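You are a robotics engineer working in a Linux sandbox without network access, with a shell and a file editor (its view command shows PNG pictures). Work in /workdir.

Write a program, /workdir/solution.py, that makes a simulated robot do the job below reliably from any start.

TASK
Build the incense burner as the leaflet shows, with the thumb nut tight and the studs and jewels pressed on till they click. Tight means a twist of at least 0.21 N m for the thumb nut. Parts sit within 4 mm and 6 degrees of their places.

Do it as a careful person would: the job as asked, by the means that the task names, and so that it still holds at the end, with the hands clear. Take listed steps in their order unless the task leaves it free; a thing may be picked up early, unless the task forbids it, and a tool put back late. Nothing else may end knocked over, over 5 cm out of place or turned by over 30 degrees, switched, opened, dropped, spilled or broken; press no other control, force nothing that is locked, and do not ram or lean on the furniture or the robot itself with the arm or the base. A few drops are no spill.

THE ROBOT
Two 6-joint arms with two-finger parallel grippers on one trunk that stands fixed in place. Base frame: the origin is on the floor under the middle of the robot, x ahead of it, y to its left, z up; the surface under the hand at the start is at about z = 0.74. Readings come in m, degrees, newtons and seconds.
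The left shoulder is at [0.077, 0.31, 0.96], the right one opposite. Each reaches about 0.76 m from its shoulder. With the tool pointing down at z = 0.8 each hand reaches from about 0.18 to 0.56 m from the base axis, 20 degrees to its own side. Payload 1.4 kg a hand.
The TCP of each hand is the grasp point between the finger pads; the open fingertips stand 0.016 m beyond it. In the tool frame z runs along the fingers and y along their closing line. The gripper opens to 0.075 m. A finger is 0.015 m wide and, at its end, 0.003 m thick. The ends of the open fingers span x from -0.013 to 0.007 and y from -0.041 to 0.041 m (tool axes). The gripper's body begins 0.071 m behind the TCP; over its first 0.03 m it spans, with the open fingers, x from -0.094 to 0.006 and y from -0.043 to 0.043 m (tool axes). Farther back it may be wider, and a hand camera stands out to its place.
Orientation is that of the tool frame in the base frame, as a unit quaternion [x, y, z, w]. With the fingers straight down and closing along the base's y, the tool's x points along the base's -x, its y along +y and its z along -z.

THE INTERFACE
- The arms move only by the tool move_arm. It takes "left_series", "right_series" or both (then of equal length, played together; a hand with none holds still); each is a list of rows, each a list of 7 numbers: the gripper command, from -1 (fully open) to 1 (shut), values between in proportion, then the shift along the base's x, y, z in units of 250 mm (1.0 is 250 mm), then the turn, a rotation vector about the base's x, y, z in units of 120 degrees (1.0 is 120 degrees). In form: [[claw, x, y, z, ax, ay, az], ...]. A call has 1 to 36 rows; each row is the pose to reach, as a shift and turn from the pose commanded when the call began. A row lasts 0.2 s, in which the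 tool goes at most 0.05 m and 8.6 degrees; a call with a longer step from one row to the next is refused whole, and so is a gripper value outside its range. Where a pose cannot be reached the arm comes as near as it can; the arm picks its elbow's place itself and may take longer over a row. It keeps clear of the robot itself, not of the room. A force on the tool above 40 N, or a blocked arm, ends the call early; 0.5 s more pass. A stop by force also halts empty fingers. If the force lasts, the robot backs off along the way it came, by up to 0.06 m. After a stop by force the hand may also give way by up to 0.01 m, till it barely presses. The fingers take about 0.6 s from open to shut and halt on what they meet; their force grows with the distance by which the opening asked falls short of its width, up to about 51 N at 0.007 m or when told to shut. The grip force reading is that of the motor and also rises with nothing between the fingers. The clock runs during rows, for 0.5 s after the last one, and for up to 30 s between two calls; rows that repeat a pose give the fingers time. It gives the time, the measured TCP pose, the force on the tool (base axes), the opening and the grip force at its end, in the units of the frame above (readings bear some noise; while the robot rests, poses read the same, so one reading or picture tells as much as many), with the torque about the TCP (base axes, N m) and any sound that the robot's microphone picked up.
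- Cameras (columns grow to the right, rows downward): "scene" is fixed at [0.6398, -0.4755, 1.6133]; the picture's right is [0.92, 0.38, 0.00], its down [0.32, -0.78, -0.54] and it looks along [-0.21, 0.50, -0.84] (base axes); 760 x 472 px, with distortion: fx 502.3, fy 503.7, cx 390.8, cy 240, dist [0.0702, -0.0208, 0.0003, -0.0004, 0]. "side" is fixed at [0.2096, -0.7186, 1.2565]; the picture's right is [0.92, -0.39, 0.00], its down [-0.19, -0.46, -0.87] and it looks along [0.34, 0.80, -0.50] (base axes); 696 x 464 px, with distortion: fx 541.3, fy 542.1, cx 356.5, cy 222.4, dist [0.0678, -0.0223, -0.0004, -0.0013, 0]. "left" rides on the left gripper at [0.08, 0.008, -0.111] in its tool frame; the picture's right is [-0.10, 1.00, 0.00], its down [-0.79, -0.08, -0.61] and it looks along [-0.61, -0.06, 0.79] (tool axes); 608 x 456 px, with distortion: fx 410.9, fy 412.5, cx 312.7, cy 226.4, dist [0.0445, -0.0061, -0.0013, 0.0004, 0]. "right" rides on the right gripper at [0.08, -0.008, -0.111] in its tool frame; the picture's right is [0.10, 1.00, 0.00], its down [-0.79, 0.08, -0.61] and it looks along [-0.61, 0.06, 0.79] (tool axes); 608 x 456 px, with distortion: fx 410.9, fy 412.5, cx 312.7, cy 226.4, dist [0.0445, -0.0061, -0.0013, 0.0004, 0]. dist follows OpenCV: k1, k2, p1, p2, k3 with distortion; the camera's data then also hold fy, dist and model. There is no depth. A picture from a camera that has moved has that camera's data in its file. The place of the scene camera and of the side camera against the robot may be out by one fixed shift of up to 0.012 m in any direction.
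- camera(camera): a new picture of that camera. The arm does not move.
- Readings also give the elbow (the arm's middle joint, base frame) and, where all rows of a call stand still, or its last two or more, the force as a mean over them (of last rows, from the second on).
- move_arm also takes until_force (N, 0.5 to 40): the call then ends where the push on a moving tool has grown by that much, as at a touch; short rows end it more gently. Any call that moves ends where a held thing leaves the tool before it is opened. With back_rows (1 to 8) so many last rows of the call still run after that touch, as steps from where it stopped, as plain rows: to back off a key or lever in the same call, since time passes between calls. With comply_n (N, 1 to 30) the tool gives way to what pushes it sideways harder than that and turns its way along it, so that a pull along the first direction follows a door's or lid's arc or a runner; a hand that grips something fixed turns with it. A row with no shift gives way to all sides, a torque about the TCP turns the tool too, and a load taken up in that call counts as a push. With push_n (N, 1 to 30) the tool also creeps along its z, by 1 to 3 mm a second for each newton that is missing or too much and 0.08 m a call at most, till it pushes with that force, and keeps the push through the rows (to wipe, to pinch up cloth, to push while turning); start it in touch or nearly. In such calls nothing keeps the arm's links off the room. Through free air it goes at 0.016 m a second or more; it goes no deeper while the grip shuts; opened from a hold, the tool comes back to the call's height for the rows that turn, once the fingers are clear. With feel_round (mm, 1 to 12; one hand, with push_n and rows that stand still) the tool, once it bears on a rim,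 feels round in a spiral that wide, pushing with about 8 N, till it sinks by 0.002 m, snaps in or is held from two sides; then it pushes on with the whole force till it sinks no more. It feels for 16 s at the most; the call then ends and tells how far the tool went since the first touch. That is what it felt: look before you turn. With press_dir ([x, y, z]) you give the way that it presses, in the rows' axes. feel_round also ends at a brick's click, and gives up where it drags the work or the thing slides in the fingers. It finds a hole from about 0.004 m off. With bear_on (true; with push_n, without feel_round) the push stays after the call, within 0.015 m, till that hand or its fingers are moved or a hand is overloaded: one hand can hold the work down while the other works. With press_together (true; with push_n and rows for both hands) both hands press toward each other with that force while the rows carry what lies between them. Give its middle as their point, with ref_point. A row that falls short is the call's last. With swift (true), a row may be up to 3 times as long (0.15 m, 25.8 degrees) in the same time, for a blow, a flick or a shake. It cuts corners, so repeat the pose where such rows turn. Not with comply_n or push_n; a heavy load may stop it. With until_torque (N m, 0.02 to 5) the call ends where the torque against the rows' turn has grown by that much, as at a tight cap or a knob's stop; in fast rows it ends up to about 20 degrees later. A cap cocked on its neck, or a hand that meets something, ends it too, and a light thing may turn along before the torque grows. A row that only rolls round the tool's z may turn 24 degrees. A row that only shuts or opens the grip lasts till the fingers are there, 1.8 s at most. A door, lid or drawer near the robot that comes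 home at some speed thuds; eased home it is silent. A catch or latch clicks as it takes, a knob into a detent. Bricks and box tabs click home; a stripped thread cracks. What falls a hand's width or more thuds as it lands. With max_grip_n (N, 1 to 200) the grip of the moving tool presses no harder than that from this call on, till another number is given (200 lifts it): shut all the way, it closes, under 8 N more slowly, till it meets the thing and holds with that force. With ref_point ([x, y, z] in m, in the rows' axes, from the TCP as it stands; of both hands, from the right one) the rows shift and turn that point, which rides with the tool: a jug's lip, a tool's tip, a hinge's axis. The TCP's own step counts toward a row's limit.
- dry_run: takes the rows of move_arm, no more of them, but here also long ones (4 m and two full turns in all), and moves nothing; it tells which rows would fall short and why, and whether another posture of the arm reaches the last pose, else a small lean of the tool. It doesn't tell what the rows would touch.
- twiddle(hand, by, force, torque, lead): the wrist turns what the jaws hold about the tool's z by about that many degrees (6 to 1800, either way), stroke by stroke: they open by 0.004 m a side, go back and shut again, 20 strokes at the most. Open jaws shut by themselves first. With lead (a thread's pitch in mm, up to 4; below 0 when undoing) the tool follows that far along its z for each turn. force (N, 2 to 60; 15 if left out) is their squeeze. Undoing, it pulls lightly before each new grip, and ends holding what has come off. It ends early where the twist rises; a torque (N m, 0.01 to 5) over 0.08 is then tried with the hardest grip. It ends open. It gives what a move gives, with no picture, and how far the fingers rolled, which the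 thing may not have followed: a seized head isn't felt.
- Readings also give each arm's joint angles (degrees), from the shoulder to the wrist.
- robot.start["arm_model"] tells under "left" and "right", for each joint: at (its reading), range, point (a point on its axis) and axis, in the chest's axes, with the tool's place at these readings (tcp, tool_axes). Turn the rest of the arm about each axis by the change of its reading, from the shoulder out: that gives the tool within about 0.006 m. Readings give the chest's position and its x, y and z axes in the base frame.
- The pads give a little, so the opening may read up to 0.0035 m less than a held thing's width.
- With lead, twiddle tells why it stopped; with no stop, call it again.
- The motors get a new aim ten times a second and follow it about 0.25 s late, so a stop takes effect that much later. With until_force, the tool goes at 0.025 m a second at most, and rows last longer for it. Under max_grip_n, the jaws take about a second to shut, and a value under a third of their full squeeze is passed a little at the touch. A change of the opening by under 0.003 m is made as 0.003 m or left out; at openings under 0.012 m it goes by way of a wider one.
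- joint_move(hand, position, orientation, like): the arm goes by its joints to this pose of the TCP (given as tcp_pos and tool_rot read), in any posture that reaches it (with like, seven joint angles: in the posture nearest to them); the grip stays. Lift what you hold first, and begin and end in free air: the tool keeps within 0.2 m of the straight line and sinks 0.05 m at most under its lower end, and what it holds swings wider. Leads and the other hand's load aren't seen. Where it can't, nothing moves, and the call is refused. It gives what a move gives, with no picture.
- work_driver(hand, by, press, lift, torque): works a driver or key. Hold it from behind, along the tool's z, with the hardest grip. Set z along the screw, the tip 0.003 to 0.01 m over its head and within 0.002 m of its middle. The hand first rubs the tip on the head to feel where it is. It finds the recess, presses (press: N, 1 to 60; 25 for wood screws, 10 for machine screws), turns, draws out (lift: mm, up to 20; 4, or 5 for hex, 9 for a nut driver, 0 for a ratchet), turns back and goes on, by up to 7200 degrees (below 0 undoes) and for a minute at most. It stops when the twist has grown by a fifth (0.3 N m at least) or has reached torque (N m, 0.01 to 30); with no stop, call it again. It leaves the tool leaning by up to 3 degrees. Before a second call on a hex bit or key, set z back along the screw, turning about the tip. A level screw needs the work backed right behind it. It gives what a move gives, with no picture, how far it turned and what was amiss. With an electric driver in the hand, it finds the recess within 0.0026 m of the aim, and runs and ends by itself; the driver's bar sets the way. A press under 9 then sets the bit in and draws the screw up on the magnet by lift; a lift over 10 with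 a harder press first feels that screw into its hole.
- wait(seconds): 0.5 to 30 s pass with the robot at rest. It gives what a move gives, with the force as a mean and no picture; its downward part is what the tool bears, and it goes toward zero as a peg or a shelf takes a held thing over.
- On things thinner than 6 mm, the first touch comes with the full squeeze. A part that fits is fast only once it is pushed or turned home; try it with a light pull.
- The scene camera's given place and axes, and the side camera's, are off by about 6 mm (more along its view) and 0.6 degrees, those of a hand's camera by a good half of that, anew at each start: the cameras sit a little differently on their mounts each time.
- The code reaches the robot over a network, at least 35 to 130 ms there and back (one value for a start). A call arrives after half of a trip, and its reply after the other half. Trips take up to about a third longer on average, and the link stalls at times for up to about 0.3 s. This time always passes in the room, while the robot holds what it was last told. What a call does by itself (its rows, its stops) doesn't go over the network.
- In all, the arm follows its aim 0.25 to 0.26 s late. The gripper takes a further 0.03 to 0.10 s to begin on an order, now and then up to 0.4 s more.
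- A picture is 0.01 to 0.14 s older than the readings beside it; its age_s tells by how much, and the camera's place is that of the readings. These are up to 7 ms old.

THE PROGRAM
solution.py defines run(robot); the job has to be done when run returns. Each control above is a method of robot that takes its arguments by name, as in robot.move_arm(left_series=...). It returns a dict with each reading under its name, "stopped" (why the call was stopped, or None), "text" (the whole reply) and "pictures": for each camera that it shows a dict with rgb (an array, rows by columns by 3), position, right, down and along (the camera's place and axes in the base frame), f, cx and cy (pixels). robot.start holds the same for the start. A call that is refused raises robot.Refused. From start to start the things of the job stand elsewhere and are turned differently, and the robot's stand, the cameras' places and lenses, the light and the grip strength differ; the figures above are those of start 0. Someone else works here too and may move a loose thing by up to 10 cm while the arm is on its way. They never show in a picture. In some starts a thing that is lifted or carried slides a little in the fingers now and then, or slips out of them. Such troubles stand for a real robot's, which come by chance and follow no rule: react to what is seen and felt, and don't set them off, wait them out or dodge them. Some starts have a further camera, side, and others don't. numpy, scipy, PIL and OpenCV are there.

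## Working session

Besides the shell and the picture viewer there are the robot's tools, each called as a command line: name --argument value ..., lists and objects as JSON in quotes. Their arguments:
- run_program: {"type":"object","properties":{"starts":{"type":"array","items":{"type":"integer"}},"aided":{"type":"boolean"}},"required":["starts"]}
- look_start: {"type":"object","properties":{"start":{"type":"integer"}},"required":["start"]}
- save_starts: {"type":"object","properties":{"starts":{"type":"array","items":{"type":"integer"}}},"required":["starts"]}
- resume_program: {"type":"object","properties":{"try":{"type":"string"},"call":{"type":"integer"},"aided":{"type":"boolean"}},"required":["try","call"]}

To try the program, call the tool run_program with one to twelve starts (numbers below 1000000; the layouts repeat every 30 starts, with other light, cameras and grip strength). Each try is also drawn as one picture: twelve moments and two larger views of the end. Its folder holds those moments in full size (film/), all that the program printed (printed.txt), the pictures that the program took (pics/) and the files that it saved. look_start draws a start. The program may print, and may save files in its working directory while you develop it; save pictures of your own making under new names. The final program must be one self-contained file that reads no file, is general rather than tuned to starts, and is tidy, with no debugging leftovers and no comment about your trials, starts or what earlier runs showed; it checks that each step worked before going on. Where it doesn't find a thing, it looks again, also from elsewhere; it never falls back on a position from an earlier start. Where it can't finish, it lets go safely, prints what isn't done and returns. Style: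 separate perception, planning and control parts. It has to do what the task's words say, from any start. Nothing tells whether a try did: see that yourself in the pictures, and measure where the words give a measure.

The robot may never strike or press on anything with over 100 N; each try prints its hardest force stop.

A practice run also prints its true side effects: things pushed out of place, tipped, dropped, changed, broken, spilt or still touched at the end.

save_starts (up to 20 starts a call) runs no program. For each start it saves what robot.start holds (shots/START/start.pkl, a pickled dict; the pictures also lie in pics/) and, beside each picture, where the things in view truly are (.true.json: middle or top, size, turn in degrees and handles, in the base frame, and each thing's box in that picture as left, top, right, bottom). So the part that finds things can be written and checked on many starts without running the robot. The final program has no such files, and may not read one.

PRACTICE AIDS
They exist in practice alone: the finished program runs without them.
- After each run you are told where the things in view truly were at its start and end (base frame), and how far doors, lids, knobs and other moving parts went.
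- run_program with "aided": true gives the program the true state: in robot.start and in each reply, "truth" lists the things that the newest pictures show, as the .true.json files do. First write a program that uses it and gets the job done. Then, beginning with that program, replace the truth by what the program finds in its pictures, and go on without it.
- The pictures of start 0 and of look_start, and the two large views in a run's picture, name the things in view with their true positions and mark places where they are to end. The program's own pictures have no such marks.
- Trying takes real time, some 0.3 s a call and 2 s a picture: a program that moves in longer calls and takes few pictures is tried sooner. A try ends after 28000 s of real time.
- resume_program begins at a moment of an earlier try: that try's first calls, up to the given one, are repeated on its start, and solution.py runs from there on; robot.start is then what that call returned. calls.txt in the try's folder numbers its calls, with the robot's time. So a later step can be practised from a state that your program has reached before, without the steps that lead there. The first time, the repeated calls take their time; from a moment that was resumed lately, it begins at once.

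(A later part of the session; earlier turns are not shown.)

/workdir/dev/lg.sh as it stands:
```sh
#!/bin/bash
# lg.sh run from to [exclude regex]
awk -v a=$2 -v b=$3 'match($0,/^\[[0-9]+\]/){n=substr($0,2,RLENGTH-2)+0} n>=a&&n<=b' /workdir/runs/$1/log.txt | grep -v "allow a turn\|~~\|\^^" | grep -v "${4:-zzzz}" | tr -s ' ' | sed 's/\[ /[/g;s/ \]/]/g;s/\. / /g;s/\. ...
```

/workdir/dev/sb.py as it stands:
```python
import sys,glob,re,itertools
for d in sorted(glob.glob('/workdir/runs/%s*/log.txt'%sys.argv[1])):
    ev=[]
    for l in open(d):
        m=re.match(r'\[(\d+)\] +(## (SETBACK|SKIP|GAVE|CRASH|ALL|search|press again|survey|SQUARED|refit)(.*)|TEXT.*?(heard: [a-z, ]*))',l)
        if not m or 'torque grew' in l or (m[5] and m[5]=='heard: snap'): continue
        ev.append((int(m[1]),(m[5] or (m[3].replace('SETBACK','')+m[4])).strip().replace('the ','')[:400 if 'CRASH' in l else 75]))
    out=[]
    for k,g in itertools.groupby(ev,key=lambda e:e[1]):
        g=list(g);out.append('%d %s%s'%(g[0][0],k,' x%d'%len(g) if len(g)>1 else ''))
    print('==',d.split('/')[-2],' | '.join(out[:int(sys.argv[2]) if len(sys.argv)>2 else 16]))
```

run_program --starts '[150,151,152,153,154,155,156,157]'

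```text
start 150: the program ran to its end; ended at 1564 s after 1054 calls; force stops 0; side effects: none; picture: runs/029_start150/film.png
truly, at the start (base frame, m): burner foot middle [0.5, 0.018, 0.822], turned -90.0 degrees; brass band middle [0.386, 0.267, 0.745], turned -54.0 degrees; turned bead middle [0.473, 0.218, 0.756], turned 84.0 degrees; brass band middle [0.468, 0.153, 0.745], turned -20.0 degrees; flared neck middle [0.617, 0.318, 0.752], turned -56.0 degrees; square capital middle [0.562, 0.174, 0.753], turned -98.0 degrees; thick washer middle [0.47, 0.327, 0.743], turned -98.0 degrees; burner body middle [0.483, -0.287, 0.79], turned 172.0 degrees; brass liner middle [0.687, -0.225, 0.758], turned -71.0 degrees; iron grate middle [0.323, -0.145, 0.75], turned -74.0 degrees; pierced lid middle [0.621, -0.117, 0.766], turned 13.0 degrees; thumb nut middle [0.395, 0.191, 0.747], turned -48.0 degrees; brass corner stud middle [0.463, -0.119, 0.749], turned -60.0 degrees; red jewel middle [0.344, 0.075, 0.746], turned 11.0 degrees; brass corner stud middle [0.629, -0.023, 0.749], turned 75.0 degrees; red jewel middle [0.339, -0.205, 0.746], turned -173.0 degrees
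truly, at the end (base frame, m): burner foot middle [0.378, -0.009, 0.822], turned -91.0 degrees; brass band middle [0.378, -0.009, 0.831], turned -99.0 degrees; turned bead middle [0.378, -0.009, 0.81], turned 8.0 degrees; brass band middle [0.377, -0.01, 0.789], turned 144.0 degrees; flared neck middle [0.378, -0.01, 0.847], turned -102.0 degrees; square capital middle [0.378, -0.009, 0.872], turned -91.0 degrees; thick washer middle [0.377, -0.009, 0.888], turned -142.0 degrees; burner body middle [0.377, -0.01, 0.919], turned 178.0 degrees; brass liner middle [0.377, -0.01, 0.944], turned -91.0 degrees; iron grate middle [0.376, -0.011, 0.94], turned -58.0 degrees; pierced lid middle [0.376, -0.01, 0.981], turned -1.0 degrees; thumb nut middle [0.378, -0.009, 0.899], turned -73.0 degrees; brass corner stud middle [0.434, -0.068, 0.762], turned -65.0 degrees; red jewel middle [0.415, -0.01, 0.776], turned -28.0 degrees; brass corner stud middle [0.321, 0.05, 0.761], turned -100.0 degrees; red jewel middle [0.34, -0.008, 0.776], turned -108.0 degrees

start 151: the program ran to its end; ended at 1568 s after 1068 calls; force stops 0; side effects: none; picture: runs/029_start151/film.png
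truly, at the start (base frame, m): burner foot middle [0.5, -0.032, 0.822], turned -90.0 degrees; brass band middle [0.386, 0.093, 0.745], turned 18.0 degrees; turned bead middle [0.527, 0.353, 0.756], turned -29.0 degrees; brass band middle [0.645, 0.02, 0.745], turned -134.0 degrees; flared neck middle [0.359, 0.167, 0.752], turned 165.0 degrees; square capital middle [0.56, 0.126, 0.753], turned -173.0 degrees; thick washer middle [0.515, 0.209, 0.743], turned -56.0 degrees; burner body middle [0.583, -0.25, 0.79], turned -73.0 degrees; brass liner middle [0.734, -0.405, 0.758], turned 56.0 degrees; iron grate middle [0.625, -0.055, 0.75], turned 143.0 degrees; pierced lid middle [0.465, -0.18, 0.766], turned -91.0 degrees; thumb nut middle [0.377, 0.241, 0.747], turned -164.0 degrees; brass corner stud middle [0.333, -0.264, 0.749], turned -131.0 degrees; red jewel middle [0.61, -0.142, 0.746], turned -90.0 degrees; brass corner stud middle [0.409, -0.431, 0.749], turned 20.0 degrees; red jewel middle [0.454, 0.167, 0.746], turned -175.0 degrees
truly, at the end (base frame, m): burner foot middle [0.374, 0.024, 0.822], turned -1.0 degrees; brass band middle [0.374, 0.024, 0.789], turned -88.0 degrees; turned bead middle [0.375, 0.024, 0.81], turned -90.0 degrees; brass band middle [0.374, 0.024, 0.831], turned -146.0 degrees; flared neck middle [0.373, 0.023, 0.848], turned 148.0 degrees; square capital middle [0.374, 0.024, 0.872], turned 179.0 degrees; thick washer middle [0.374, 0.023, 0.888], turned -97.0 degrees; burner body middle [0.374, 0.025, 0.919], turned 0.0 degrees; brass liner middle [0.374, 0.025, 0.944], turned -180.0 degrees; iron grate middle [0.373, 0.024, 0.94], turned -157.0 degrees; pierced lid middle [0.375, 0.027, 0.981], turned -90.0 degrees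; thumb nut middle [0.374, 0.024, 0.899], turned 60.0 degrees; red jewel middle [0.412, 0.023, 0.776], turned -50.0 degrees; brass corner stud middle [0.431, -0.036, 0.761], turned -118.0 degrees; red jewel middle [0.373, -0.014, 0.776], turned 159.0 degrees; brass corner stud middle [0.366, 0.32, 0.747], turned 89.0 degrees

start 152: the program ran to its end; ended at 2181 s after 1491 calls; force stops 0; side effects: none; picture: runs/029_start152/film.png
truly, at the start (base frame, m): burner foot middle [0.5, 0.018, 0.822], turned -90.0 degrees; brass band middle [0.605, 0.133, 0.745], turned -54.0 degrees; turned bead middle [0.35, 0.11, 0.756], turned -71.0 degrees; brass band middle [0.444, 0.391, 0.745], turned 86.0 degrees; flared neck middle [0.35, 0.327, 0.752], turned -64.0 degrees; square capital middle [0.493, 0.287, 0.753], turned -83.0 degrees; thick washer middle [0.638, 0.25, 0.743], turned 92.0 degrees; burner body middle [0.611, -0.176, 0.79], turned -39.0 degrees; brass liner middle [0.607, -0.315, 0.758], turned 53.0 degrees; iron grate middle [0.39, -0.31, 0.75], turned -130.0 degrees; pierced lid middle [0.502, -0.142, 0.766], turned -91.0 degrees; thumb nut middle [0.608, 0.196, 0.747], turned 118.0 degrees; brass corner stud middle [0.366, 0.005, 0.749], turned 163.0 degrees; red jewel middle [0.491, 0.137, 0.746], turned -175.0 degrees; brass corner stud middle [0.461, -0.228, 0.749], turned -105.0 degrees; red jewel middle [0.35, 0.188, 0.746], turned -32.0 degrees
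truly, at the end (base frame, m): burner foot middle [0.372, 0.048, 0.822], turned 179.0 degrees; brass band middle [0.371, 0.049, 0.831], turned -52.0 degrees; turned bead middle [0.373, 0.048, 0.81], turned -144.0 degrees; brass band middle [0.373, 0.048, 0.789], turned 71.0 degrees; flared neck middle [0.372, 0.049, 0.848], turned -109.0 degrees; square capital middle [0.372, 0.048, 0.872], turned -90.0 degrees; thick washer middle [0.372, 0.048, 0.888], turned 35.0 degrees; burner body middle [0.37, 0.047, 0.919], turned 0.0 degrees; brass liner middle [0.37, 0.047, 0.944], turned 180.0 degrees; iron grate middle [0.37, 0.046, 0.94], turned -86.0 degrees; pierced lid middle [0.37, 0.046, 0.981], turned -91.0 degrees; thumb nut middle [0.372, 0.048, 0.899], turned 67.0 degrees; brass corner stud middle [0.431, 0.105, 0.761], turned -19.0 degrees; red jewel middle [0.409, 0.048, 0.776], turned 167.0 degrees; brass corner stud middle [0.313, -0.009, 0.761], turned -48.0 degrees; red jewel middle [0.372, 0.086, 0.776], turned -13.0 degrees

start 153: the program ran to its end; ended at 1441 s after 1002 calls; force stops 0; side effects: none; picture: runs/029_start153/film.png
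truly, at the start (base frame, m): burner foot middle [0.5, 0.118, 0.822], turned -90.0 degrees; brass band middle [0.49, 0.438, 0.745], turned -45.0 degrees; turned bead middle [0.377, 0.427, 0.756], turned -5.0 degrees; brass band middle [0.541, 0.54, 0.745], turned -16.0 degrees; flared neck middle [0.634, 0.181, 0.752], turned 125.0 degrees; square capital middle [0.604, 0.424, 0.753], turned -49.0 degrees; thick washer middle [0.546, 0.263, 0.743], turned 166.0 degrees; burner body middle [0.534, -0.1, 0.79], turned -86.0 degrees; brass liner middle [0.672, -0.185, 0.758], turned -32.0 degrees; iron grate middle [0.439, -0.264, 0.75], turned -84.0 degrees; pierced lid middle [0.333, 0.186, 0.766], turned 35.0 degrees; thumb nut middle [0.471, 0.283, 0.747], turned -162.0 degrees; brass corner stud middle [0.534, 0.222, 0.749], turned 149.0 degrees; red jewel middle [0.303, 0.028, 0.746], turned 99.0 degrees; brass corner stud middle [0.53, 0.02, 0.749], turned 2.0 degrees; red jewel middle [0.303, -0.031, 0.746], turned -12.0 degrees
truly, at the end (base frame, m): burner foot middle [0.379, 0.088, 0.822], turned -90.0 degrees; brass band middle [0.378, 0.089, 0.789], turned -90.0 degrees; turned bead middle [0.378, 0.088, 0.81], turned 155.0 degrees; brass band middle [0.379, 0.089, 0.831], turned -93.0 degrees; flared neck middle [0.379, 0.089, 0.847], turned 111.0 degrees; square capital middle [0.379, 0.088, 0.872], turned -90.0 degrees; thick washer middle [0.379, 0.089, 0.888], turned 123.0 degrees; burner body middle [0.38, 0.087, 0.919], turned 1.0 degrees; brass liner middle [0.379, 0.087, 0.944], turned 91.0 degrees; iron grate middle [0.379, 0.087, 0.94], turned -38.0 degrees; pierced lid middle [0.379, 0.087, 0.981], turned 1.0 degrees; thumb nut middle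 [0.379, 0.088, 0.899], turned 148.0 degrees; brass corner stud middle [0.436, 0.03, 0.762], turned -36.0 degrees; red jewel middle [0.379, 0.051, 0.776], turned 82.0 degrees; brass corner stud middle [0.437, 0.146, 0.761], turned -157.0 degrees; red jewel middle [0.341, 0.089, 0.776], turned 20.0 degrees

start 154: the program ran to its end; ended at 1434 s after 955 calls; force stops 0; side effects: none; picture: runs/029_start154/film.png
truly, at the start (base frame, m): burner foot middle [0.488, 0.106, 0.822], turned -115.0 degrees; brass band middle [0.711, 0.344, 0.745], turned -162.0 degrees; turned bead middle [0.708, 0.417, 0.756], turned -89.0 degrees; brass band middle [0.48, 0.432, 0.745], turned -15.0 degrees; flared neck middle [0.62, 0.395, 0.752], turned -165.0 degrees; square capital middle [0.534, 0.271, 0.753], turned -83.0 degrees; thick washer middle [0.582, 0.489, 0.743], turned -40.0 degrees; burner body middle [0.645, -0.028, 0.79], turned -90.0 degrees; brass liner middle [0.65, -0.188, 0.758], turned -4.0 degrees; iron grate middle [0.537, -0.305, 0.75], turned -11.0 degrees; pierced lid middle [0.455, -0.241, 0.766], turned -84.0 degrees; thumb nut middle [0.423, 0.277, 0.747], turned 14.0 degrees; brass corner stud middle [0.523, -0.095, 0.749], turned -127.0 degrees; red jewel middle [0.351, 0.329, 0.746], turned 101.0 degrees; brass corner stud middle [0.348, 0.043, 0.749], turned -176.0 degrees; red jewel middle [0.648, 0.132, 0.746], turned 78.0 degrees
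truly, at the end (base frame, m): burner foot middle [0.381, 0.09, 0.822], turned -90.0 degrees; brass band middle [0.381, 0.09, 0.831], turned 153.0 degrees; turned bead middle [0.382, 0.09, 0.81], turned -120.0 degrees; brass band middle [0.38, 0.09, 0.789], turned 118.0 degrees; flared neck middle [0.381, 0.09, 0.847], turned 150.0 degrees; square capital middle [0.381, 0.09, 0.872], turned -89.0 degrees; thick washer middle [0.382, 0.09, 0.888], turned -98.0 degrees; burner body middle [0.382, 0.089, 0.919], turned -89.0 degrees; brass liner middle [0.381, 0.09, 0.944], turned 92.0 degrees; iron grate middle [0.38, 0.089, 0.94], turned 35.0 degrees; pierced lid middle [0.381, 0.09, 0.981], turned 1.0 degrees; thumb nut middle [0.381, 0.09, 0.899], turned -30.0 degrees; brass corner stud middle [0.323, 0.032, 0.762], turned -27.0 degrees; red jewel middle [0.381, 0.128, 0.776], turned 124.0 degrees; brass corner stud middle [0.323, 0.148, 0.761], turned 110.0 degrees; red jewel middle [0.418, 0.09, 0.776], turned 81.0 degrees

start 155: the program ran to its end; ended at 1566 s after 1015 calls; force stops 0; side effects: none; picture: runs/029_start155/film.png
truly, at the start (base frame, m): burner foot middle [0.5, 0.118, 0.822], turned -90.0 degrees; brass band middle [0.659, 0.391, 0.745], turned 154.0 degrees; turned bead middle [0.312, 0.304, 0.756], turned 53.0 degrees; brass band middle [0.613, 0.075, 0.745], turned -153.0 degrees; flared neck middle [0.501, 0.487, 0.752], turned 89.0 degrees; square capital middle [0.585, 0.272, 0.753], turned -178.0 degrees; thick washer middle [0.593, 0.355, 0.743], turned 9.0 degrees; burner body middle [0.532, -0.063, 0.79], turned 103.0 degrees; brass liner middle [0.601, -0.252, 0.758], turned -30.0 degrees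; iron grate middle [0.439, -0.216, 0.75], turned 107.0 degrees; pierced lid middle [0.321, -0.116, 0.766], turned 76.0 degrees; thumb nut middle [0.359, 0.18, 0.747], turned 43.0 degrees; brass corner stud middle [0.621, 0.151, 0.749], turned -109.0 degrees; red jewel middle [0.343, 0.383, 0.746], turned 44.0 degrees; brass corner stud middle [0.359, 0.113, 0.749], turned 125.0 degrees; red jewel middle [0.483, 0.377, 0.746], turned -125.0 degrees
truly, at the end (base frame, m): burner foot middle [0.373, 0.088, 0.822], turned -90.0 degrees; brass band middle [0.374, 0.088, 0.831], turned 110.0 degrees; turned bead middle [0.374, 0.088, 0.81], turned -82.0 degrees; brass band middle [0.373, 0.087, 0.789], turned -138.0 degrees; square capital middle [0.373, 0.088, 0.872], turned -180.0 degrees; thick washer middle [0.373, 0.088, 0.888], turned -48.0 degrees; burner body middle [0.373, 0.086, 0.919], turned -179.0 degrees; brass liner middle [0.373, 0.086, 0.944], turned 91.0 degrees; iron grate middle [0.372, 0.086, 0.94], turned 154.0 degrees; pierced lid middle [0.371, 0.087, 0.981], turned 91.0 degrees; thumb nut middle [0.373, 0.088, 0.899], turned 26.0 degrees; brass corner stud middle [0.315, 0.146, 0.762], turned 175.0 degrees; red jewel middle [0.373, 0.05, 0.776], turned -23.0 degrees; brass corner stud middle [0.431, 0.03, 0.761], turned 169.0 degrees; red jewel middle [0.411, 0.088, 0.776], turned -170.0 degrees; brass corner stud middle [0.431, 0.146, 0.761], turned -120.0 degrees

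start 156: the program ran to its end; ended at 1639 s after 1017 calls; force stops 1, the hardest at 44 N; side effects: none; picture: runs/029_start156/film.png
truly, at the start (base frame, m): burner foot middle [0.487, 0.085, 0.822], turned -101.0 degrees; brass band middle [0.521, 0.39, 0.745], turned 130.0 degrees; turned bead middle [0.354, 0.12, 0.756], turned 42.0 degrees; brass band middle [0.621, 0.116, 0.745], turned -24.0 degrees; flared neck middle [0.373, 0.439, 0.752], turned 134.0 degrees; square capital middle [0.6, 0.248, 0.753], turned -148.0 degrees; thick washer middle [0.458, 0.369, 0.743], turned 72.0 degrees; burner body middle [0.604, -0.108, 0.79], turned -16.0 degrees; brass liner middle [0.592, -0.37, 0.758], turned -123.0 degrees; iron grate middle [0.303, -0.246, 0.75], turned 19.0 degrees; pierced lid middle [0.467, -0.069, 0.766], turned 117.0 degrees; thumb nut middle [0.592, 0.413, 0.747], turned -12.0 degrees; brass corner stud middle [0.494, 0.305, 0.749], turned 112.0 degrees; red jewel middle [0.653, 0.35, 0.746], turned 153.0 degrees; brass corner stud middle [0.501, -0.179, 0.749], turned -14.0 degrees; red jewel middle [0.632, -0.008, 0.746], turned 52.0 degrees
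truly, at the end (base frame, m): burner foot middle [0.382, 0.073, 0.822], turned -92.0 degrees; brass band middle [0.383, 0.073, 0.789], turned -98.0 degrees; turned bead middle [0.382, 0.072, 0.81], turned -33.0 degrees; brass band middle [0.382, 0.073, 0.831], turned -87.0 degrees; flared neck middle [0.383, 0.072, 0.847], turned 59.0 degrees; square capital middle [0.382, 0.073, 0.872], turned 178.0 degrees; thick washer middle [0.383, 0.073, 0.888], turned 12.0 degrees; burner body middle [0.382, 0.074, 0.919], turned -1.0 degrees; brass liner middle [0.381, 0.075, 0.944], turned -1.0 degrees; iron grate middle [0.378, 0.073, 0.94], turned 123.0 degrees; pierced lid middle [0.38, 0.075, 0.981], turned 89.0 degrees; thumb nut middle [0.382, 0.073, 0.899], turned 46.0 degrees; brass corner stud middle [0.438, 0.013, 0.761], turned 141.0 degrees; red jewel middle [0.42, 0.071, 0.776], turned 112.0 degrees; brass corner stud middle [0.443, 0.129, 0.761], turned -119.0 degrees; red jewel middle [0.345, 0.074, 0.776], turned -72.0 degrees

start 157: the program ran to its end; ended at 1616 s after 1069 calls; force stops 0; side effects: none; picture: runs/029_start157/film.png
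truly, at the start (base frame, m): burner foot middle [0.5, 0.018, 0.822], turned -90.0 degrees; brass band middle [0.441, 0.268, 0.745], turned -133.0 degrees; turned bead middle [0.53, 0.139, 0.756], turned 32.0 degrees; brass band middle [0.421, 0.15, 0.745], turned 145.0 degrees; flared neck middle [0.473, 0.369, 0.752], turned 53.0 degrees; square capital middle [0.555, 0.253, 0.753], turned -62.0 degrees; thick washer middle [0.668, -0.02, 0.743], turned -11.0 degrees; burner body middle [0.589, -0.153, 0.79], turned 39.0 degrees; brass liner middle [0.485, -0.413, 0.758], turned 26.0 degrees; iron grate middle [0.298, -0.175, 0.75], turned 103.0 degrees; pierced lid middle [0.475, -0.158, 0.766], turned -166.0 degrees; thumb nut middle [0.351, 0.127, 0.747], turned -65.0 degrees; brass corner stud middle [0.612, -0.338, 0.749], turned 106.0 degrees; red jewel middle [0.329, 0.245, 0.746], turned 113.0 degrees; brass corner stud middle [0.459, -0.244, 0.749], turned 149.0 degrees; red jewel middle [0.391, 0.064, 0.746], turned -79.0 degrees
truly, at the end (base frame, m): burner foot middle [0.363, -0.007, 0.822], turned 180.0 degrees; brass band middle [0.364, -0.008, 0.831], turned -169.0 degrees; turned bead middle [0.364, -0.007, 0.81], turned 174.0 degrees; brass band middle [0.363, -0.007, 0.789], turned -51.0 degrees; flared neck middle [0.364, -0.007, 0.847], turned 9.0 degrees; square capital middle [0.363, -0.007, 0.872], turned -90.0 degrees; thick washer middle [0.364, -0.007, 0.888], turned 5.0 degrees; burner body middle [0.363, -0.008, 0.919], turned 90.0 degrees; brass liner middle [0.364, -0.008, 0.944], turned 0.0 degrees; iron grate middle [0.363, -0.006, 0.94], turned 119.0 degrees; pierced lid middle [0.364, -0.009, 0.981], turned 180.0 degrees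; thumb nut middle [0.363, -0.007, 0.899], turned -105.0 degrees; brass corner stud middle [0.305, -0.065, 0.761], turned -124.0 degrees; red jewel middle [0.364, 0.03, 0.776], turned 100.0 degrees; brass corner stud middle [0.422, 0.051, 0.761], turned 32.0 degrees; red jewel middle [0.401, -0.007, 0.776], turned -93.0 degrees
```

```bash
cd /workdir; python dev/sb.py 029 24; for s in 150 151 152 153 154 155 156 157; do echo -n "$s: $(grep -c 'heard: snap' runs/029_start$s/log.txt) snaps $(tail -1 runs/029_start$s/log.txt); "; done
```

```text
== 029_start150 37 survey [('neck', 7), ('jewel', 6), ('stud', 5)] [] | 279 stud is not in fingers x2 | 298 a pose is out of left arm's reach | 308 stud is not in fingers | 507 refit Pressing jewel [ 0.1  0.2  1.1 -0.1  0.3 -0. ] | 532 left arm was stopped (stopped in row 5 (left hand): held thing left tool; c | 590 search band | 922 refit Squaring capital [-0.3  0.5 -0.2  0.   0.1 -6.3] | 944 SQUARED -0.1 | 1010 heard: thud | 1010 right arm was stopped (stopped in row 9 (right hand): held thing left tool; | 1010 search grate | 1053 ALL DONE
== 029_start151 37 survey [('nut', 8), ('neck', 7), ('jewel', 7), ('body', 7)] [] | 223 stud is not in fingers x10 | 350 could not fit 2 more stud: stud is not in fingers | 350 SKIP | 587 band is not where it was | 587 search band | 898 refit Squaring capital [-0.2  0.  -0.2  0.3 -0.2 -6.1] | 920 SQUARED -0.4 | 1067 ALL DONE
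== 029_start152 37 survey [('liner', 8), ('body', 7), ('foot', 7), ('lid', 6), ('neck', 6)] [] | 102 stud is not where it was | 194 stud is not in fingers | 438 stud does not find its way in x2 | 710 jewel has missed its seat | 779 a pose is out of right arm's reach | 895 jewel does not find its way in | 940 right arm falls short of its aim | 1349 refit Squaring capital [-0.7  0.7 -0.1 -0.3 -0.1 -6.2] | 1371 SQUARED 1.4 | 1374 body is not where it was | 1374 search body | 1490 ALL DONE
== 029_start153 37 survey [('foot', 6), ('neck', 5), ('jewel', 4)] [] | 498 bead is not where it was | 854 refit Squaring capital [ 0.4  0.4  0.1 -0.1  0.4 -6.1] | 875 SQUARED 0.4 | 1001 ALL DONE
== 029_start154 37 survey [('stud', 7), ('neck', 6)] [] | 40 stud lies another way round | 144 left arm was stopped (stopped in row 3 (left hand): arm was blocked; comman | 804 refit Squaring capital [ 0.1 -0.4  0.1  0.3  0.1 -6. ] | 832 SQUARED 0.6 | 933 refit Lifting lid [ 2.3 -1.7  1.   0.1 -0.3 -0.2] | 954 ALL DONE
== 029_start155 37 survey [('jewel', 7), ('liner', 7), ('neck', 6), ('stud', 4)] [] | 259 stud is not where it was | 259 search stud | 267 stud is not where it was | 267 search stud | 275 stud is not where it was | 275 search stud | 283 stud is not where it was | 283 search stud | 289 stud is not where it was | 289 search stud | 294 could not fit 1 more stud: stud is not where it was | 294 SKIP | 693 nut does not find its way in | 893 refit Squaring capital [ 0.1 -0.2 -0.2 -0.   0.1 -6.2] | 915 SQUARED -0.0 | 1014 ALL DONE
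== 029_start156 37 survey [('jewel', 7), ('jewel', 6), ('neck', 6), ('stud', 6)] [] | 77 a pose is out of left arm's reach | 203 stud is not in fingers x3 | 279 search stud | 285 stud is not where it was | 285 search stud | 293 stud is not where it was | 293 search stud | 305 stud is not where it was | 306 search stud | 314 stud is not where it was | 315 search stud | 321 stud is not where it was | 321 could not fit 1 more stud: stud is not where it was | 321 SKIP | 470 refit Pressing jewel [ 0.1  0.2  1.1 -0.1  0.3 -0. ] | 699 left arm falls short of its aim x3 | 702 left arm was stopped (stopped in row 7 (left hand): force on tool passed it | 888 refit Squaring capital [-0.  -0.4 -0.2  0.6  0.1 -6.1] | 909 SQUARED 0.2 | 1016 ALL DONE
== 029_start157 37 survey [('stud', 8), ('jewel', 7), ('lid', 7), ('foot', 6), ('capital', 6), | 164 refit Pressing stud [ 0.3 -0.2  1.1  0.1  0.2 -0. ] | 182 refit Pressing stud [ 0.3 -0.2  1.1  0.2  0.6 -0. ] | 344 stud is not where it was | 929 refit Squaring capital [ 0.2 -1.2  0.1  0.2 -0.3 -6.2] | 951 SQUARED 0.4 | 1068 ALL DONE
150: 8 snaps [1054] cpu 141; 151: 6 snaps [1068] cpu 147; 152: 8 snaps [1491] cpu 179; 153: 8 snaps [1002] cpu 130; 154: 8 snaps [955] cpu 134; 155: 7 snaps [1015] cpu 165; 156: 7 snaps [1017] cpu 176; 157: 8 snaps [1069] cpu 150; 
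```

```bash
cd /workdir && N=42 W=125 bash dev/lg.sh 029_start151 205 238 "foot"; grep "## move stud" runs/029_start15[0156]/log.txt | cut -c15-100 | tr -s ' ' | sed 's/log.txt://;s/## move stud//;s/to \[.*//' | tr '\n' ';'
```

```text
[205] nudge l [2.2 -0.6 25.8] -> [1.2 0.1 3.8 -0.3 -0.2 0.5] F [-0.1, 0.5, 0.6]
[206] fit left stud n147 sup 0.84 surprise 1.0 [-0.8 -0.2 -0.2 0.2 0.2 -0.2]
[207] nudge l [2 0.3 14] -> [-1.9 0.4 1 0.2 0 -0.2] F [4.0, -6.9, 1.3]
[208] nudge l [-1.9 0.4 1] -> [-1 1 0.4 0.3 0.2 -0.2] F [-1.3, 2.8, 0.2]
[209] gap l 0.0 -> 12.4 50.9
[210] fit left stud n112 sup 0.87 surprise 0.7 [0 0.5 0.6 -0.2 0 0]
[212] fit left stud n111 sup 0.86 surprise 0.6 [-0.2 -0.2 -0.3 -0.1 -0.2 0.1]
[212] ## pass cost 5.4 [462 -115 925]
[215] fit left stud n112 sup 0.75 surprise 0.7 [-0.1 0.1 0.1 0 0.1 0.4]
[217] fit right stud n99 sup 0.52 surprise 1.0 [-1.2 -1.5 -3.2 -0.1 -0.1 -0.3]
[217] fit right stud n103 sup 0.51 surprise 0.9 [-0.8 -1.2 -3.7 -2.7 -0.1 0.8]
[218] nudge r [4.4 -20.3 12.2] -> [1.7 -2.3 0.7 0.4 0.2 0] F [0.1, -0.9, 0.5]
[219] fit right stud n44 sup 0.84 surprise 1.6 [-0.2 1.5 -0.3 -0.3 -0.1 -0.2]
[220] nudge r [3.3 -13.1 4.5] -> [1.4 -2 -1.5 -0.2 0.1 -0.6] F [4.7, -3.2, -1.2]
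[221] nudge r [1.4 -2 -1.5] -> [1 -2 -1.5 -0.2 -0 -0.4] F [-0.5, 0.0, -1.1]
[222] nudge r [1 -2 -1.5] -> [0.4 -0.9 -0.4 -0.1 -0.2 -0.2] F [0.3, -2.1, -0.1]
[223] gap r 0.0 -> 0.0 35.3
[223] ## SETBACK the stud is not in the fingers
[225] gap r 27.8 -> 28.0 0.0
[226] ## pass cost 5.4 [301 -152 879]
[229] fit left stud n112 sup 0.71 surprise 1.1 [0.1 -0.5 -0.1 0.1 0 -0.2]
[232] fit right stud n15 sup 0.56 surprise 0.4 [-1 0.1 0.9 -0.1 -0 0.1]
[232] fit right stud n48 sup 0.68 surprise 2.2 [0.4 1.1 -0.1 -8.9 -0 -10.4]
[233] nudge r [3.3 -24.6 -0.4] -> [-2.4 -1.9 -2.1 0.1 0.5 -0.2] F [0.4, -0.3, -0.4]
[234] fit right stud n42 sup 0.68 surprise 3.0 [-1.7 2.6 -1 -0.6 -0 0.4]
[234] fit right stud n12 sup 0.92 surprise 3.4 [-2.3 5.3 -0.8 0.5 -0 0.8]
[235] nudge r [-0.8 -14.5 -1.2] -> [1.6 -2.5 -1.2 -0.6 -0.4 -0.1] F [1.0, -3.3, -0.5]
[236] nudge r [1.6 -2.5 -1.2] -> [1.7 -2.2 -1.3 -0.6 -0.4 -0.1] F [0.4, -3.7, 0.1]
[237] nudge r [1.7 -2.2 -1.3] -> [1.4 -1.9 -1.5 -0.6 -0.5 0] F [1.9, -5.3, 0.2]
[238] nudge r [1.4 -1.9 -1.5] -> [1.5 -0.8 -2 -0.7 -0.6 0.1] F [2.0, -4.6, -1.1]
150/[57]  right cost 0.6 tilt 10 [358. -48. 749.] ;150/[102]  right cost 5.8 tilt 5 [ 438. -380. 749.] ;150/[160]  left cost 5.2 tilt 5 [ 470. -124. 749.] ;150/[215]  right cost 6.8 tilt -10 [ 584. -286. 749.] ;150/[271]  left cost 7.6 tilt 0 [638. -28. 749.] ;150/[280]  right cost 9.3 tilt 25 [637. -28. 749.] ;150/[294]  left cost 7.0 tilt 0 [638. -28. 749.] ;150/[298]  right cost 7.1 tilt 0 [645. -28. 749.] ;150/[309]  right cost 9.9 tilt 0 [645. -27. 749.] ;151/[91]  right cost 6.1 tilt 5 [ 339. -260. 749.] ;151/[140]  right cost 5.5 tilt 0 [ 416. -428. 749.] ;151/[200]  left cost 6.5 tilt 0 [ 339. -110. 749.] ;155/[37]  right cost 0.1 tilt 5 [357. 111. 749.] ;155/[91]  right cost 4.4 tilt 0 [ 420. -361. 749.]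 ;155/[149]  right cost 7.1 tilt 10 [450. 236. 749.] ;155/[203]  left cost 7.1 tilt 25 [624. 148. 749.] ;155/[255]  right cost 7.5 tilt -5 [629. -76. 749.] ;155/[263]  right cost 7.2 tilt -5 [628. -76. 749.] ;155/[271]  right cost 8.6 tilt 0 [628. -76. 749.] ;155/[279]  right cost 9.8 tilt -5 [628. -75. 749.] ;155/[286]  right cost 9.5 tilt -5 [629. -76. 749.] ;156/[75]  left cost 5.3 tilt 15 [ 497. -181. 749.] ;156/[77]  right cost 4.9 tilt 10 [ 497. -181. 749.] ;156/[137]  left cost 5.4 tilt 0 [491. 304. 749.] ;156/[193]  left cost 7.3 tilt 0 [652. 38. 749.] ;156/[204]  right cost 2.0 tilt 0 [ 695. -200. 746.] ;156/[214]  left cost 9.6 tilt 0 [652. 38. 749.] ;156/[225]  left cost 9.4 tilt 45 [653. 37. 749.] ;156/[282]  right cost 7.2 tilt 0 [ 689. -198. 749.] ;156/[290]  right cost 8.2 tilt 0 [ 687. -198. 749.] ;156/[300]  right cost 8.1 tilt -10 [ 688. -198. 749.] ;156/[309]  right cost 7.7 tilt -10 [ 689. -198. 749.] ;156/[318]  right cost 8.9 tilt -5 [ 678. -200. 749.] ;
```

```bash
cd /workdir && wc -l src/*.py && cat src/j_plans.py
```

```text
   145 src/a_geometry.py
   202 src/b_shapes.py
    44 src/c_parts.py
   163 src/d_robot.py
   255 src/e_picture.py
   172 src/f_detect.py
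   147 src/g_belief.py
   326 src/h_world.py
   137 src/i_routes.py
   322 src/j_plans.py
   171 src/k_arms.py
   277 src/l_skills.py
   360 src/m_fitting.py
   241 src/n_job.py
  2962 total
# =============================================================================
# Planning: grasps, seats, and ways to bring a part to its seat
# =============================================================================

HOVER = 35 * MM
STRAINED = 6.0  # the cost from which a move is better made another way
FINGER_CORNERS = FINGER_OUTLINE[[0, 1, 3]] * [1, 0, 1]


class Grasp:
    """A way to hold a part: the tool's pose in the part's frame, and the side from which the hand comes."""

    def __init__(self, tool, away, width, cost, seats, inside):
        self.tool, self.away, self.width, self.cost, self.seats, self.inside = tool, away, width, cost, seats, inside

    def opened(self, play):
        return min(self.width + (-play if self.inside else play), FULL_GAP)

    def spun(self, spin):
        return Grasp(spin @ self.tool, spin[:3, :3] @ self.away, self.width, self.cost, self.seats, self.inside)


def grasps(width, floor, tilts, place=np.eye(4), spins=(0,), cost=0.0, seats=True, inside=False):
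    """Grasps on the z axis of `place`, fingertips at `floor`; `tilts` are the least, the best and the most."""
    found = []
    for spin, tilt in itertools.product(spins, range(tilts[0], tilts[2] + 1, 5)):
        attitude = tool_attitude(spin, tilt) @ shift(*-PAD)
        tool = place @ shift(z=floor * MM - apply(attitude, FINGER_CORNERS)[:, 2].min()) @ attitude
        found.append(Grasp(tool, place[:3, 2], width * MM, cost + ((tilt - tilts[1]) / 25) ** 2, seats, inside))
    return found


def all_round(width, height):
    """Grasps from every side on the diameter at that height, for a part that has fallen over."""
    attitudes = [tool_attitude(0, tilt) for tilt in range(-180, 180, 15)]
    return [Grasp(at_mm(0, 0, height) @ a @ shift(*-PAD), -a[:3, 2], width * MM, 1.0, False, False) for a in attitudes]


GRASPS = {
    'foot': grasps(11.8, 123, (0, 15, 45)) + grasps(5.8, 154, (0, 15, 45), cost=3.0),
    'stud': grasps(13.8, 2.7, (-25, 15, 35)) + grasps(4.4, 3.8, (-40, 5, 90), turn_y(180), seats=False),
    'jewel': grasps(15.8, 2.5, (-25, 10, 50)),
    'band': grasps(37.6, 2, (-35, -5, 50)),
    'bead': grasps(47.6, 9, (-35, -5, 50)),
    'neck': grasps(55.4, 11, (-35, -5, 50)),
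    'capital': grasps(47, 12.5, (-25, 0, 50)),
    'washer': grasps(25.8, 1.2, (-25, 0, 50)),
    'nut': grasps(28.4, 5.5, (0, 0, 0)) + grasps(28.4, 4, (5, 5, 50), seats=False),
    'body': grasps(7.7, -20, (5, 20, 55), at_mm(0, 38.5, 89.6) @ turn_x(-6.4), (0, 180)),
    'liner': (grasps(41, 17, (10, 20, 45), inside=True)
              + grasps(30.4, -6, (0, 20, 60), at_mm(-38, 0, 35.5), cost=1.0, seats=False)),
    'grate': grasps(12.6, 9, (5, 20, 50)),
    'lid': grasps(17.4, 34, (0, 15, 55), spins=range(0, 90, 15)),
}
RESCUE_GRASPS = {
    'stud': all_round(13.8, 3.7), 'jewel': all_round(15.8, 4), 'band': all_round(37.6, 5), 'bead': all_round(47.6, 16),
    'neck': all_round(26, 4) + all_round(55.4, 19), 'nut': all_round(28.4, 10.5) + all_round(12, 2),
    'capital': all_round(47, 18), 'liner': all_round(53, 12), 'grate': all_round(12.6, 15) + all_round(42, 1),
    'lid': all_round(17.4, 41) + all_round(52, 4),
}


class Seat:
    """Where a part belongs on another thing or, with no base, on the table.

    The part is brought to `rise` above it, meets its peg or hole at `gate` above it,
    has `play` to either side once it is on, and is pushed on with `force` at the most.
    """

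    STEEPEST_PUSH = 16  # from the vertical; a flatter push would slide the foot

    def __init__(self, name, base, local, rise, gate=0.0, play=0.0, force=0.0, spins=None):
        self.name, self.base, self.local = name, base, local
        self.rise, self.gate, self.play, self.force = rise, gate, play, force
        self.spins = spins or spins_of(SHAPES[name])

    @property
    def pose(self):
        return self.local if self.base is None else self.base.pose @ self.local

    @property
    def away(self):
        return UP if self.base is None else self.pose[:3, 2]

    def push(self, force):
        return -force * (turn_z(heading(self.away)) @ turn_y(min(angle_between(self.away, UP), self.STEEPEST_PUSH)))[:3, 2]

    def error(self, thing):
        """How a thing is off the seat, as a twist in the seat's axes."""
        return twist_between(np.eye(4), thing.shape.alike(inverse(self.pose) @ thing.pose, np.eye(4)))


class Option:
    """A planned move with its cost; it is false where no move was found."""

    def __init__(self, cost=math.inf, **details):
        self.cost = cost
        self.__dict__.update(details)

    def __bool__(self):
        return bool(self.cost < math.inf)

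    def then(self, cost, **details):
        return Option(**{**self.__dict__, **details, 'cost': self.cost + cost})


def cheapest(options):
    return min(options, key=lambda option: option.cost, default=Option())


def cheapest_after(options, extra_cost):
    """The cheapest option once a further, dearly computed cost is added."""
    best = Option()
    for option in sorted(options, key=lambda o: o.cost):
        if option.cost >= best.cost:
            break
        best = cheapest([best, option.then(extra_cost(option))])
    return best


def pick_rise(thing):
    return 60 * MM if thing.name == 'foot' else HOVER


def spins_of(shape):
    return [turn_z(angle) for angle in range(0, 360, shape.period or 15)]


def along_pads(tool, direction):
    return unit(direction - tool[:3, 1] * (direction @ tool[:3, 1]))


def gap_cost(gap):
    return math.inf if gap < 1.5 * MM else (max(0.0, 7 - gap / MM) / 3) ** 2 + (max(0.0, 16 - gap / MM) / 16) ** 2


class Planner:
    def __init__(self, world, room):
        self.world, self.room = world, room
        self.random = np.random.default_rng(0)
        self.unrest = 0.0  # chance costs, so that what has failed is not done the same way again

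    def obstacles(self, side, but=(), other_joints=PARKED):
        return Obstacles(self.world, self.room, side, but, other_joints)

    def posture_cost(self, side, *tools):
        hand = self.world.hands[side]
        to_model, cost = inverse(hand.stand), 0.0
        for tool in tools:
            joints = solve_joints(side, to_model @ tool, -10)
            if joints is None:
                return math.inf
            joints = joints - hand.offsets
            margins = np.minimum(joints - JOINT_LOW, JOINT_HIGH - joints)
            if margins.min() < 3:
                return math.inf
            cost = max(cost, ((np.maximum([15, 15, 30, 18, 20, 20] - margins, 0) / 13) ** 2).sum()
                       + (joints[4] / 60) ** 2 + (joints[5] / 110) ** 2)
        return cost

    def crowding_cost(self, obstacles, tool, lift, gap, push):
        """What it costs that things, or the robot's body, are near the hand on its way along `lift` and as it pushes."""
        hand, joints = obstacles.hand, obstacles.hand.joints_for(tool)
        balls = hand.balls(joints, gap)
        balls[FINGERS:, 3] += 6 * MM
        if (balls[:, 2] - balls[:, 3]).min() < TABLE_Z - 3 * MM:
            return math.inf
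        heights = np.linspace(5 * MM, norm(lift), 2 + int(norm(lift) / 0.025))
        swept = np.concatenate([balls + np.append(unit(lift) * height, 0) for height in heights])
        aims = [hand.joints_for(moved(tool, lift))] + [leaning(hand.side, joints, share * push) for share in (0, 0.5, 1)]
        return gap_cost(obstacles.gaps(swept).min()) + gap_cost(min(body_room(hand.side, aim, gap) for aim in aims) / 2)

    def station(self, obstacles, seat, grasp, play):
        """The best of a shape's like-looking spins for a hand to work at a seat."""
        options, pose, away = [], seat.pose, seat.away
        for spin in seat.spins:
            tool = pose @ spin @ grasp.tool
            lift = along_pads(tool, away) * seat.rise
            cost = self.posture_cost(obstacles.hand.side, tool, moved(tool, lift)) + (tool[:3, 1] @ away / 0.6) ** 2
            options.append(Option(cost + self.unrest * self.random.random(), spin=spin, tool=tool, lift=lift))
        return cheapest_after(options, lambda o: self.crowding_cost(
            obstacles, o.tool, o.lift, grasp.opened(play), seat.push(seat.force)))

    def picks(self, thing, pose=None):
        """All ways to take a thing from the table, where it is or where it might be put."""
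        lying = Seat(thing.name, None, thing.pose if pose is None else pose, pick_rise(thing))
        found, rescues = [], RESCUE_GRASPS.get(thing.name, []) if lying.pose[2, 2] < 0.9 else []
        for side in SIDES:
            obstacles = self.obstacles(side, [thing])
            for grasp in GRASPS[thing.name] + rescues:
                station = self.station(obstacles, lying, grasp, 14 * MM)
                if station:
                    found.append(Option(station.cost + grasp.cost, thing=thing, side=side,
                                        grasp=grasp.spun(station.spin), passes=False))
        return found

    def setting(self, thing, side, grasp, seat):
        if seat.base is not None and not grasp.seats:
            return Option()
        return self.station(self.obstacles(side, self.world.riders(thing)), seat, grasp, 8 * MM)

    def carry(self, picks, seat):
        """The best way for one hand to take a thing and set it on a seat."""
        return cheapest_after(picks, lambda p: self.setting(p.thing, p.side, p.grasp, seat).cost).then(0, seat=seat)

    def meeting(self, thing, side, held, seat, samples=2500):
        """Where one hand can pass a thing to the other, so that this one can set it on the seat."""
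        taker, pairs = OTHER[side], []
        for grasp in GRASPS[thing.name]:
            cost = grasp.cost + self.setting(thing, taker, grasp, seat).cost
            for spun in map(grasp.spun, spins_of(thing.shape)) if cost < math.inf else ():
                relative = inverse(held.tool) @ spun.tool
                gap = ball_gaps(carried(relative, hand_balls(spun.width, ARM_GUARD)),
                                hand_balls(held.opened(3 * MM), ARM_GUARD)).min()
                pairs.append(Option(cost + gap_cost(gap + 2 * MM) + 0.5 * relative[1, 1] ** 2, grasp=spun))
        least = cheapest(pairs).cost
        pairs = [pair for pair in pairs if pair.cost < least + 1.2]
        options, to_part = [], inverse(held.tool)
        low = [self.room.near + 0.06, -0.2, 0.80, 10, 20, -115]
        high = [0.52, 0.2, 1.05, 110, 100, 115]
        for x, y, z, inward, tilt, roll in self.random.uniform(low, high, (samples if pairs else 0, 6)):
            giving = shift(x, y, z) @ tool_attitude(-inward * SIDES[side], tilt) @ turn_z(roll)
            cost = self.posture_cost(side, giving, moved(giving, (giving @ to_part)[:3, :3] @ held.away * HOVER))
            for pair in self.random.choice(pairs, 4) if cost < 2.5 else ():
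                pose = giving @ to_part
                taking, lift = pose @ pair.grasp.tool, pose[:3, :3] @ pair.grasp.away * HOVER
                options.append(pair.then(cost + self.posture_cost(taker, taking, moved(taking, lift)) + 7 * (z - 0.8),
                                         giving=giving, taking=taking, lift=lift))
        around = {each: self.obstacles(each, [thing]) for each in SIDES}

        def crowding(option):
            stops = [(side, option.giving), (side, moved(option.giving, -option.lift)),
                     (taker, option.taking), (taker, moved(option.taking, option.lift))]
            gaps = [around[each].clearance(self.world.hands[each].joints_for(tool)) for each, tool in stops]
            return gap_cost(min(gaps) - 12 * MM)
        return cheapest_after(options, crowding)

    def pass_over(self, picks, seat):
        """The best way to take a thing with one hand and set it on a seat with the other."""
        firsts = [cheapest(p for p in picks if p.side == side and p.grasp.away[2] < 0) for side in SIDES]
        best = cheapest_after(firsts, lambda p: self.meeting(p.thing, p.side, p.grasp, seat, 600).cost)
        return best.then(0, seat=seat, passes=True)

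    def free_spots(self, thing, sides, keep_clear=(), wanted=5):
        """Clear places on the table that are handy for these arms."""
        radius = thing.shape.radius
        spots = np.array([cell for cell in self.world.cells[::2, ::2].reshape(-1, 3)
                          if self.room.holds(cell[0], cell[1], radius + 0.02)])
        taken = np.concatenate([cloud_balls(t.shape, t.pose) for t in [*self.world.things, *keep_clear] if t is not thing])
        gaps = ball_gaps(np.column_stack([spots * [1, 1, 0], np.full(len(spots), radius)]), taken * [1, 1, 0, 0])
        costs = (np.maximum(0.06 - gaps, 0) / 0.03) ** 2 + 1e3 * (gaps < 0.025)
        for side in sides:
            costs += ((np.linalg.norm((spots - arm_base(side))[:, :2], axis=1) - 0.36) / 0.1) ** 2
        costs += 2 * np.linalg.norm(spots - thing.middle, axis=1)
        chosen = []
        for index in np.argsort(costs)[:np.count_nonzero(costs < 1e3)]:
            if len(chosen) < wanted and all(norm(spots[index] - other) > 0.05 for other in chosen):
                chosen.append(spots[index])
        return [spot * [1, 1, 0] for spot in chosen]

    def table_seats(self, thing, spots):
        yaws = range(0, thing.shape.period or 1, 30)
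        return [Seat(thing.name, None, moved(resting(thing.shape, USUAL_TILTS.get(thing.name, (0,))[0], yaw), spot), HOVER)
                for spot in spots for yaw in yaws]

    def makeshift_seats(self, thing, side, spots):
        """Where a held thing comes down on the table just as it hangs in a hand that points down."""
        poses = [tool_attitude(heading(spot - arm_base(side)), 10) @ thing.local for spot in spots]
        depths = [max(-apply(pose, thing.shape.cloud)[:, 2].min(), 18 * MM) for pose in poses]
        return [Seat(thing.name, None, moved(pose, spot + UP * (TABLE_Z + depth)), HOVER, spins=[np.eye(4)])
                for pose, spot, depth in zip(poses, spots, depths)]

    def straight(self, picks, seat):
        return self.carry(picks, seat) or self.pass_over(picks, seat)

    def relay(self, thing, picks, seat):
        """The best way to put a thing down where it can then be taken to its seat."""
        options = []
        for sides in (['left'], ['right'], SIDES):
            for stop in self.table_seats(thing, self.free_spots(thing, sides, wanted=2)):
                options.append(self.straight(picks, stop))
        return cheapest_after(options, lambda o: self.straight(self.picks(thing, o.seat.pose), seat).cost)

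    def reaches(self, seat):
        """Whether either hand could work at a seat without strain."""
        return any(grasp.cost + self.station(self.obstacles(side), seat, grasp, 8 * MM).cost < STRAINED
                   for side in SIDES for grasp in GRASPS[seat.name] if grasp.seats)

    def viewpoint(self, point, sides):
        """Where one of these hands has a near view of a point."""
        options = []
        for side, turn, tilt, distance in itertools.product(sides, (-50, -25, 0, 25, 50), (0, 15, 30, 45), (0.11, 0.18)):
            azimuth = heading(point - arm_base(side)) + turn
            tool = shift(*point) @ tool_attitude(azimuth, tilt) @ shift(0.46 * distance - 0.03, 0, -distance)
            cost = self.posture_cost(side, tool) + 10 * distance + (tilt / 40) ** 2 + self.unrest * self.random.random()
            options.append(Option(cost, side=side, tool=tool))
        return cheapest_after(options, lambda o: gap_cost(
            self.obstacles(o.side).clearance(self.world.hands[o.side].joints_for(o.tool)) - 0.02))

    def site(self, foot, hemmed_in):
        """Where the foot is handy for both arms, with the loose parts that lie in the way there."""
        others = list(filter(self.world.is_loose, self.world.things))
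        clouds = [apply(t.pose, t.shape.cloud) for t in others]
        half, nut = foot.shape.high[0], at_mm(0, 0, 180) @ GRASPS['nut'][0].tool
        options = []
        for x, y in self.world.cells[..., :2].reshape(-1, 2):
            reaches = {side: norm((arm_base(side) - [x, y, 0])[:2]) for side in SIDES}
            nearer = min(reaches, key=reaches.get)
            if reaches[nearer] < 0.44 and self.room.holds(x, y, half + 0.015):
                pose = shift(x, y, TABLE_Z)
                gaps = [np.abs(cloud[:, :2] - [x, y]).max(1).min() - half for cloud in clouds]
                in_the_way = [t for t, gap in zip(others, gaps) if gap < (0.02 if t.name in GRASPS else 0.012)]
                if all(t.name in GRASPS for t in in_the_way) and all(
                        gap > 0.06 for t, gap in zip(others, gaps) if t in hemmed_in):
                    cost = 0.6 * self.posture_cost(nearer, pose @ turn_z(heading(pose[:3, 3] - arm_base(nearer))) @ nut)
                    cost += (max(0.0, reaches[OTHER[nearer]] - 0.42) / 0.07) ** 2 + 0.5 * len(in_the_way)
                    cost += sum(max(0.0, 0.04 - gap) for gap in gaps if gap > 0.02) / 0.08 + 2 * max(0.0, -y)
                    cost += (max(0.0, 0.385 - x) / 0.025) ** 2
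                    options.append(Option(cost, pose=pose, in_the_way=in_the_way))
        return cheapest(options)
```

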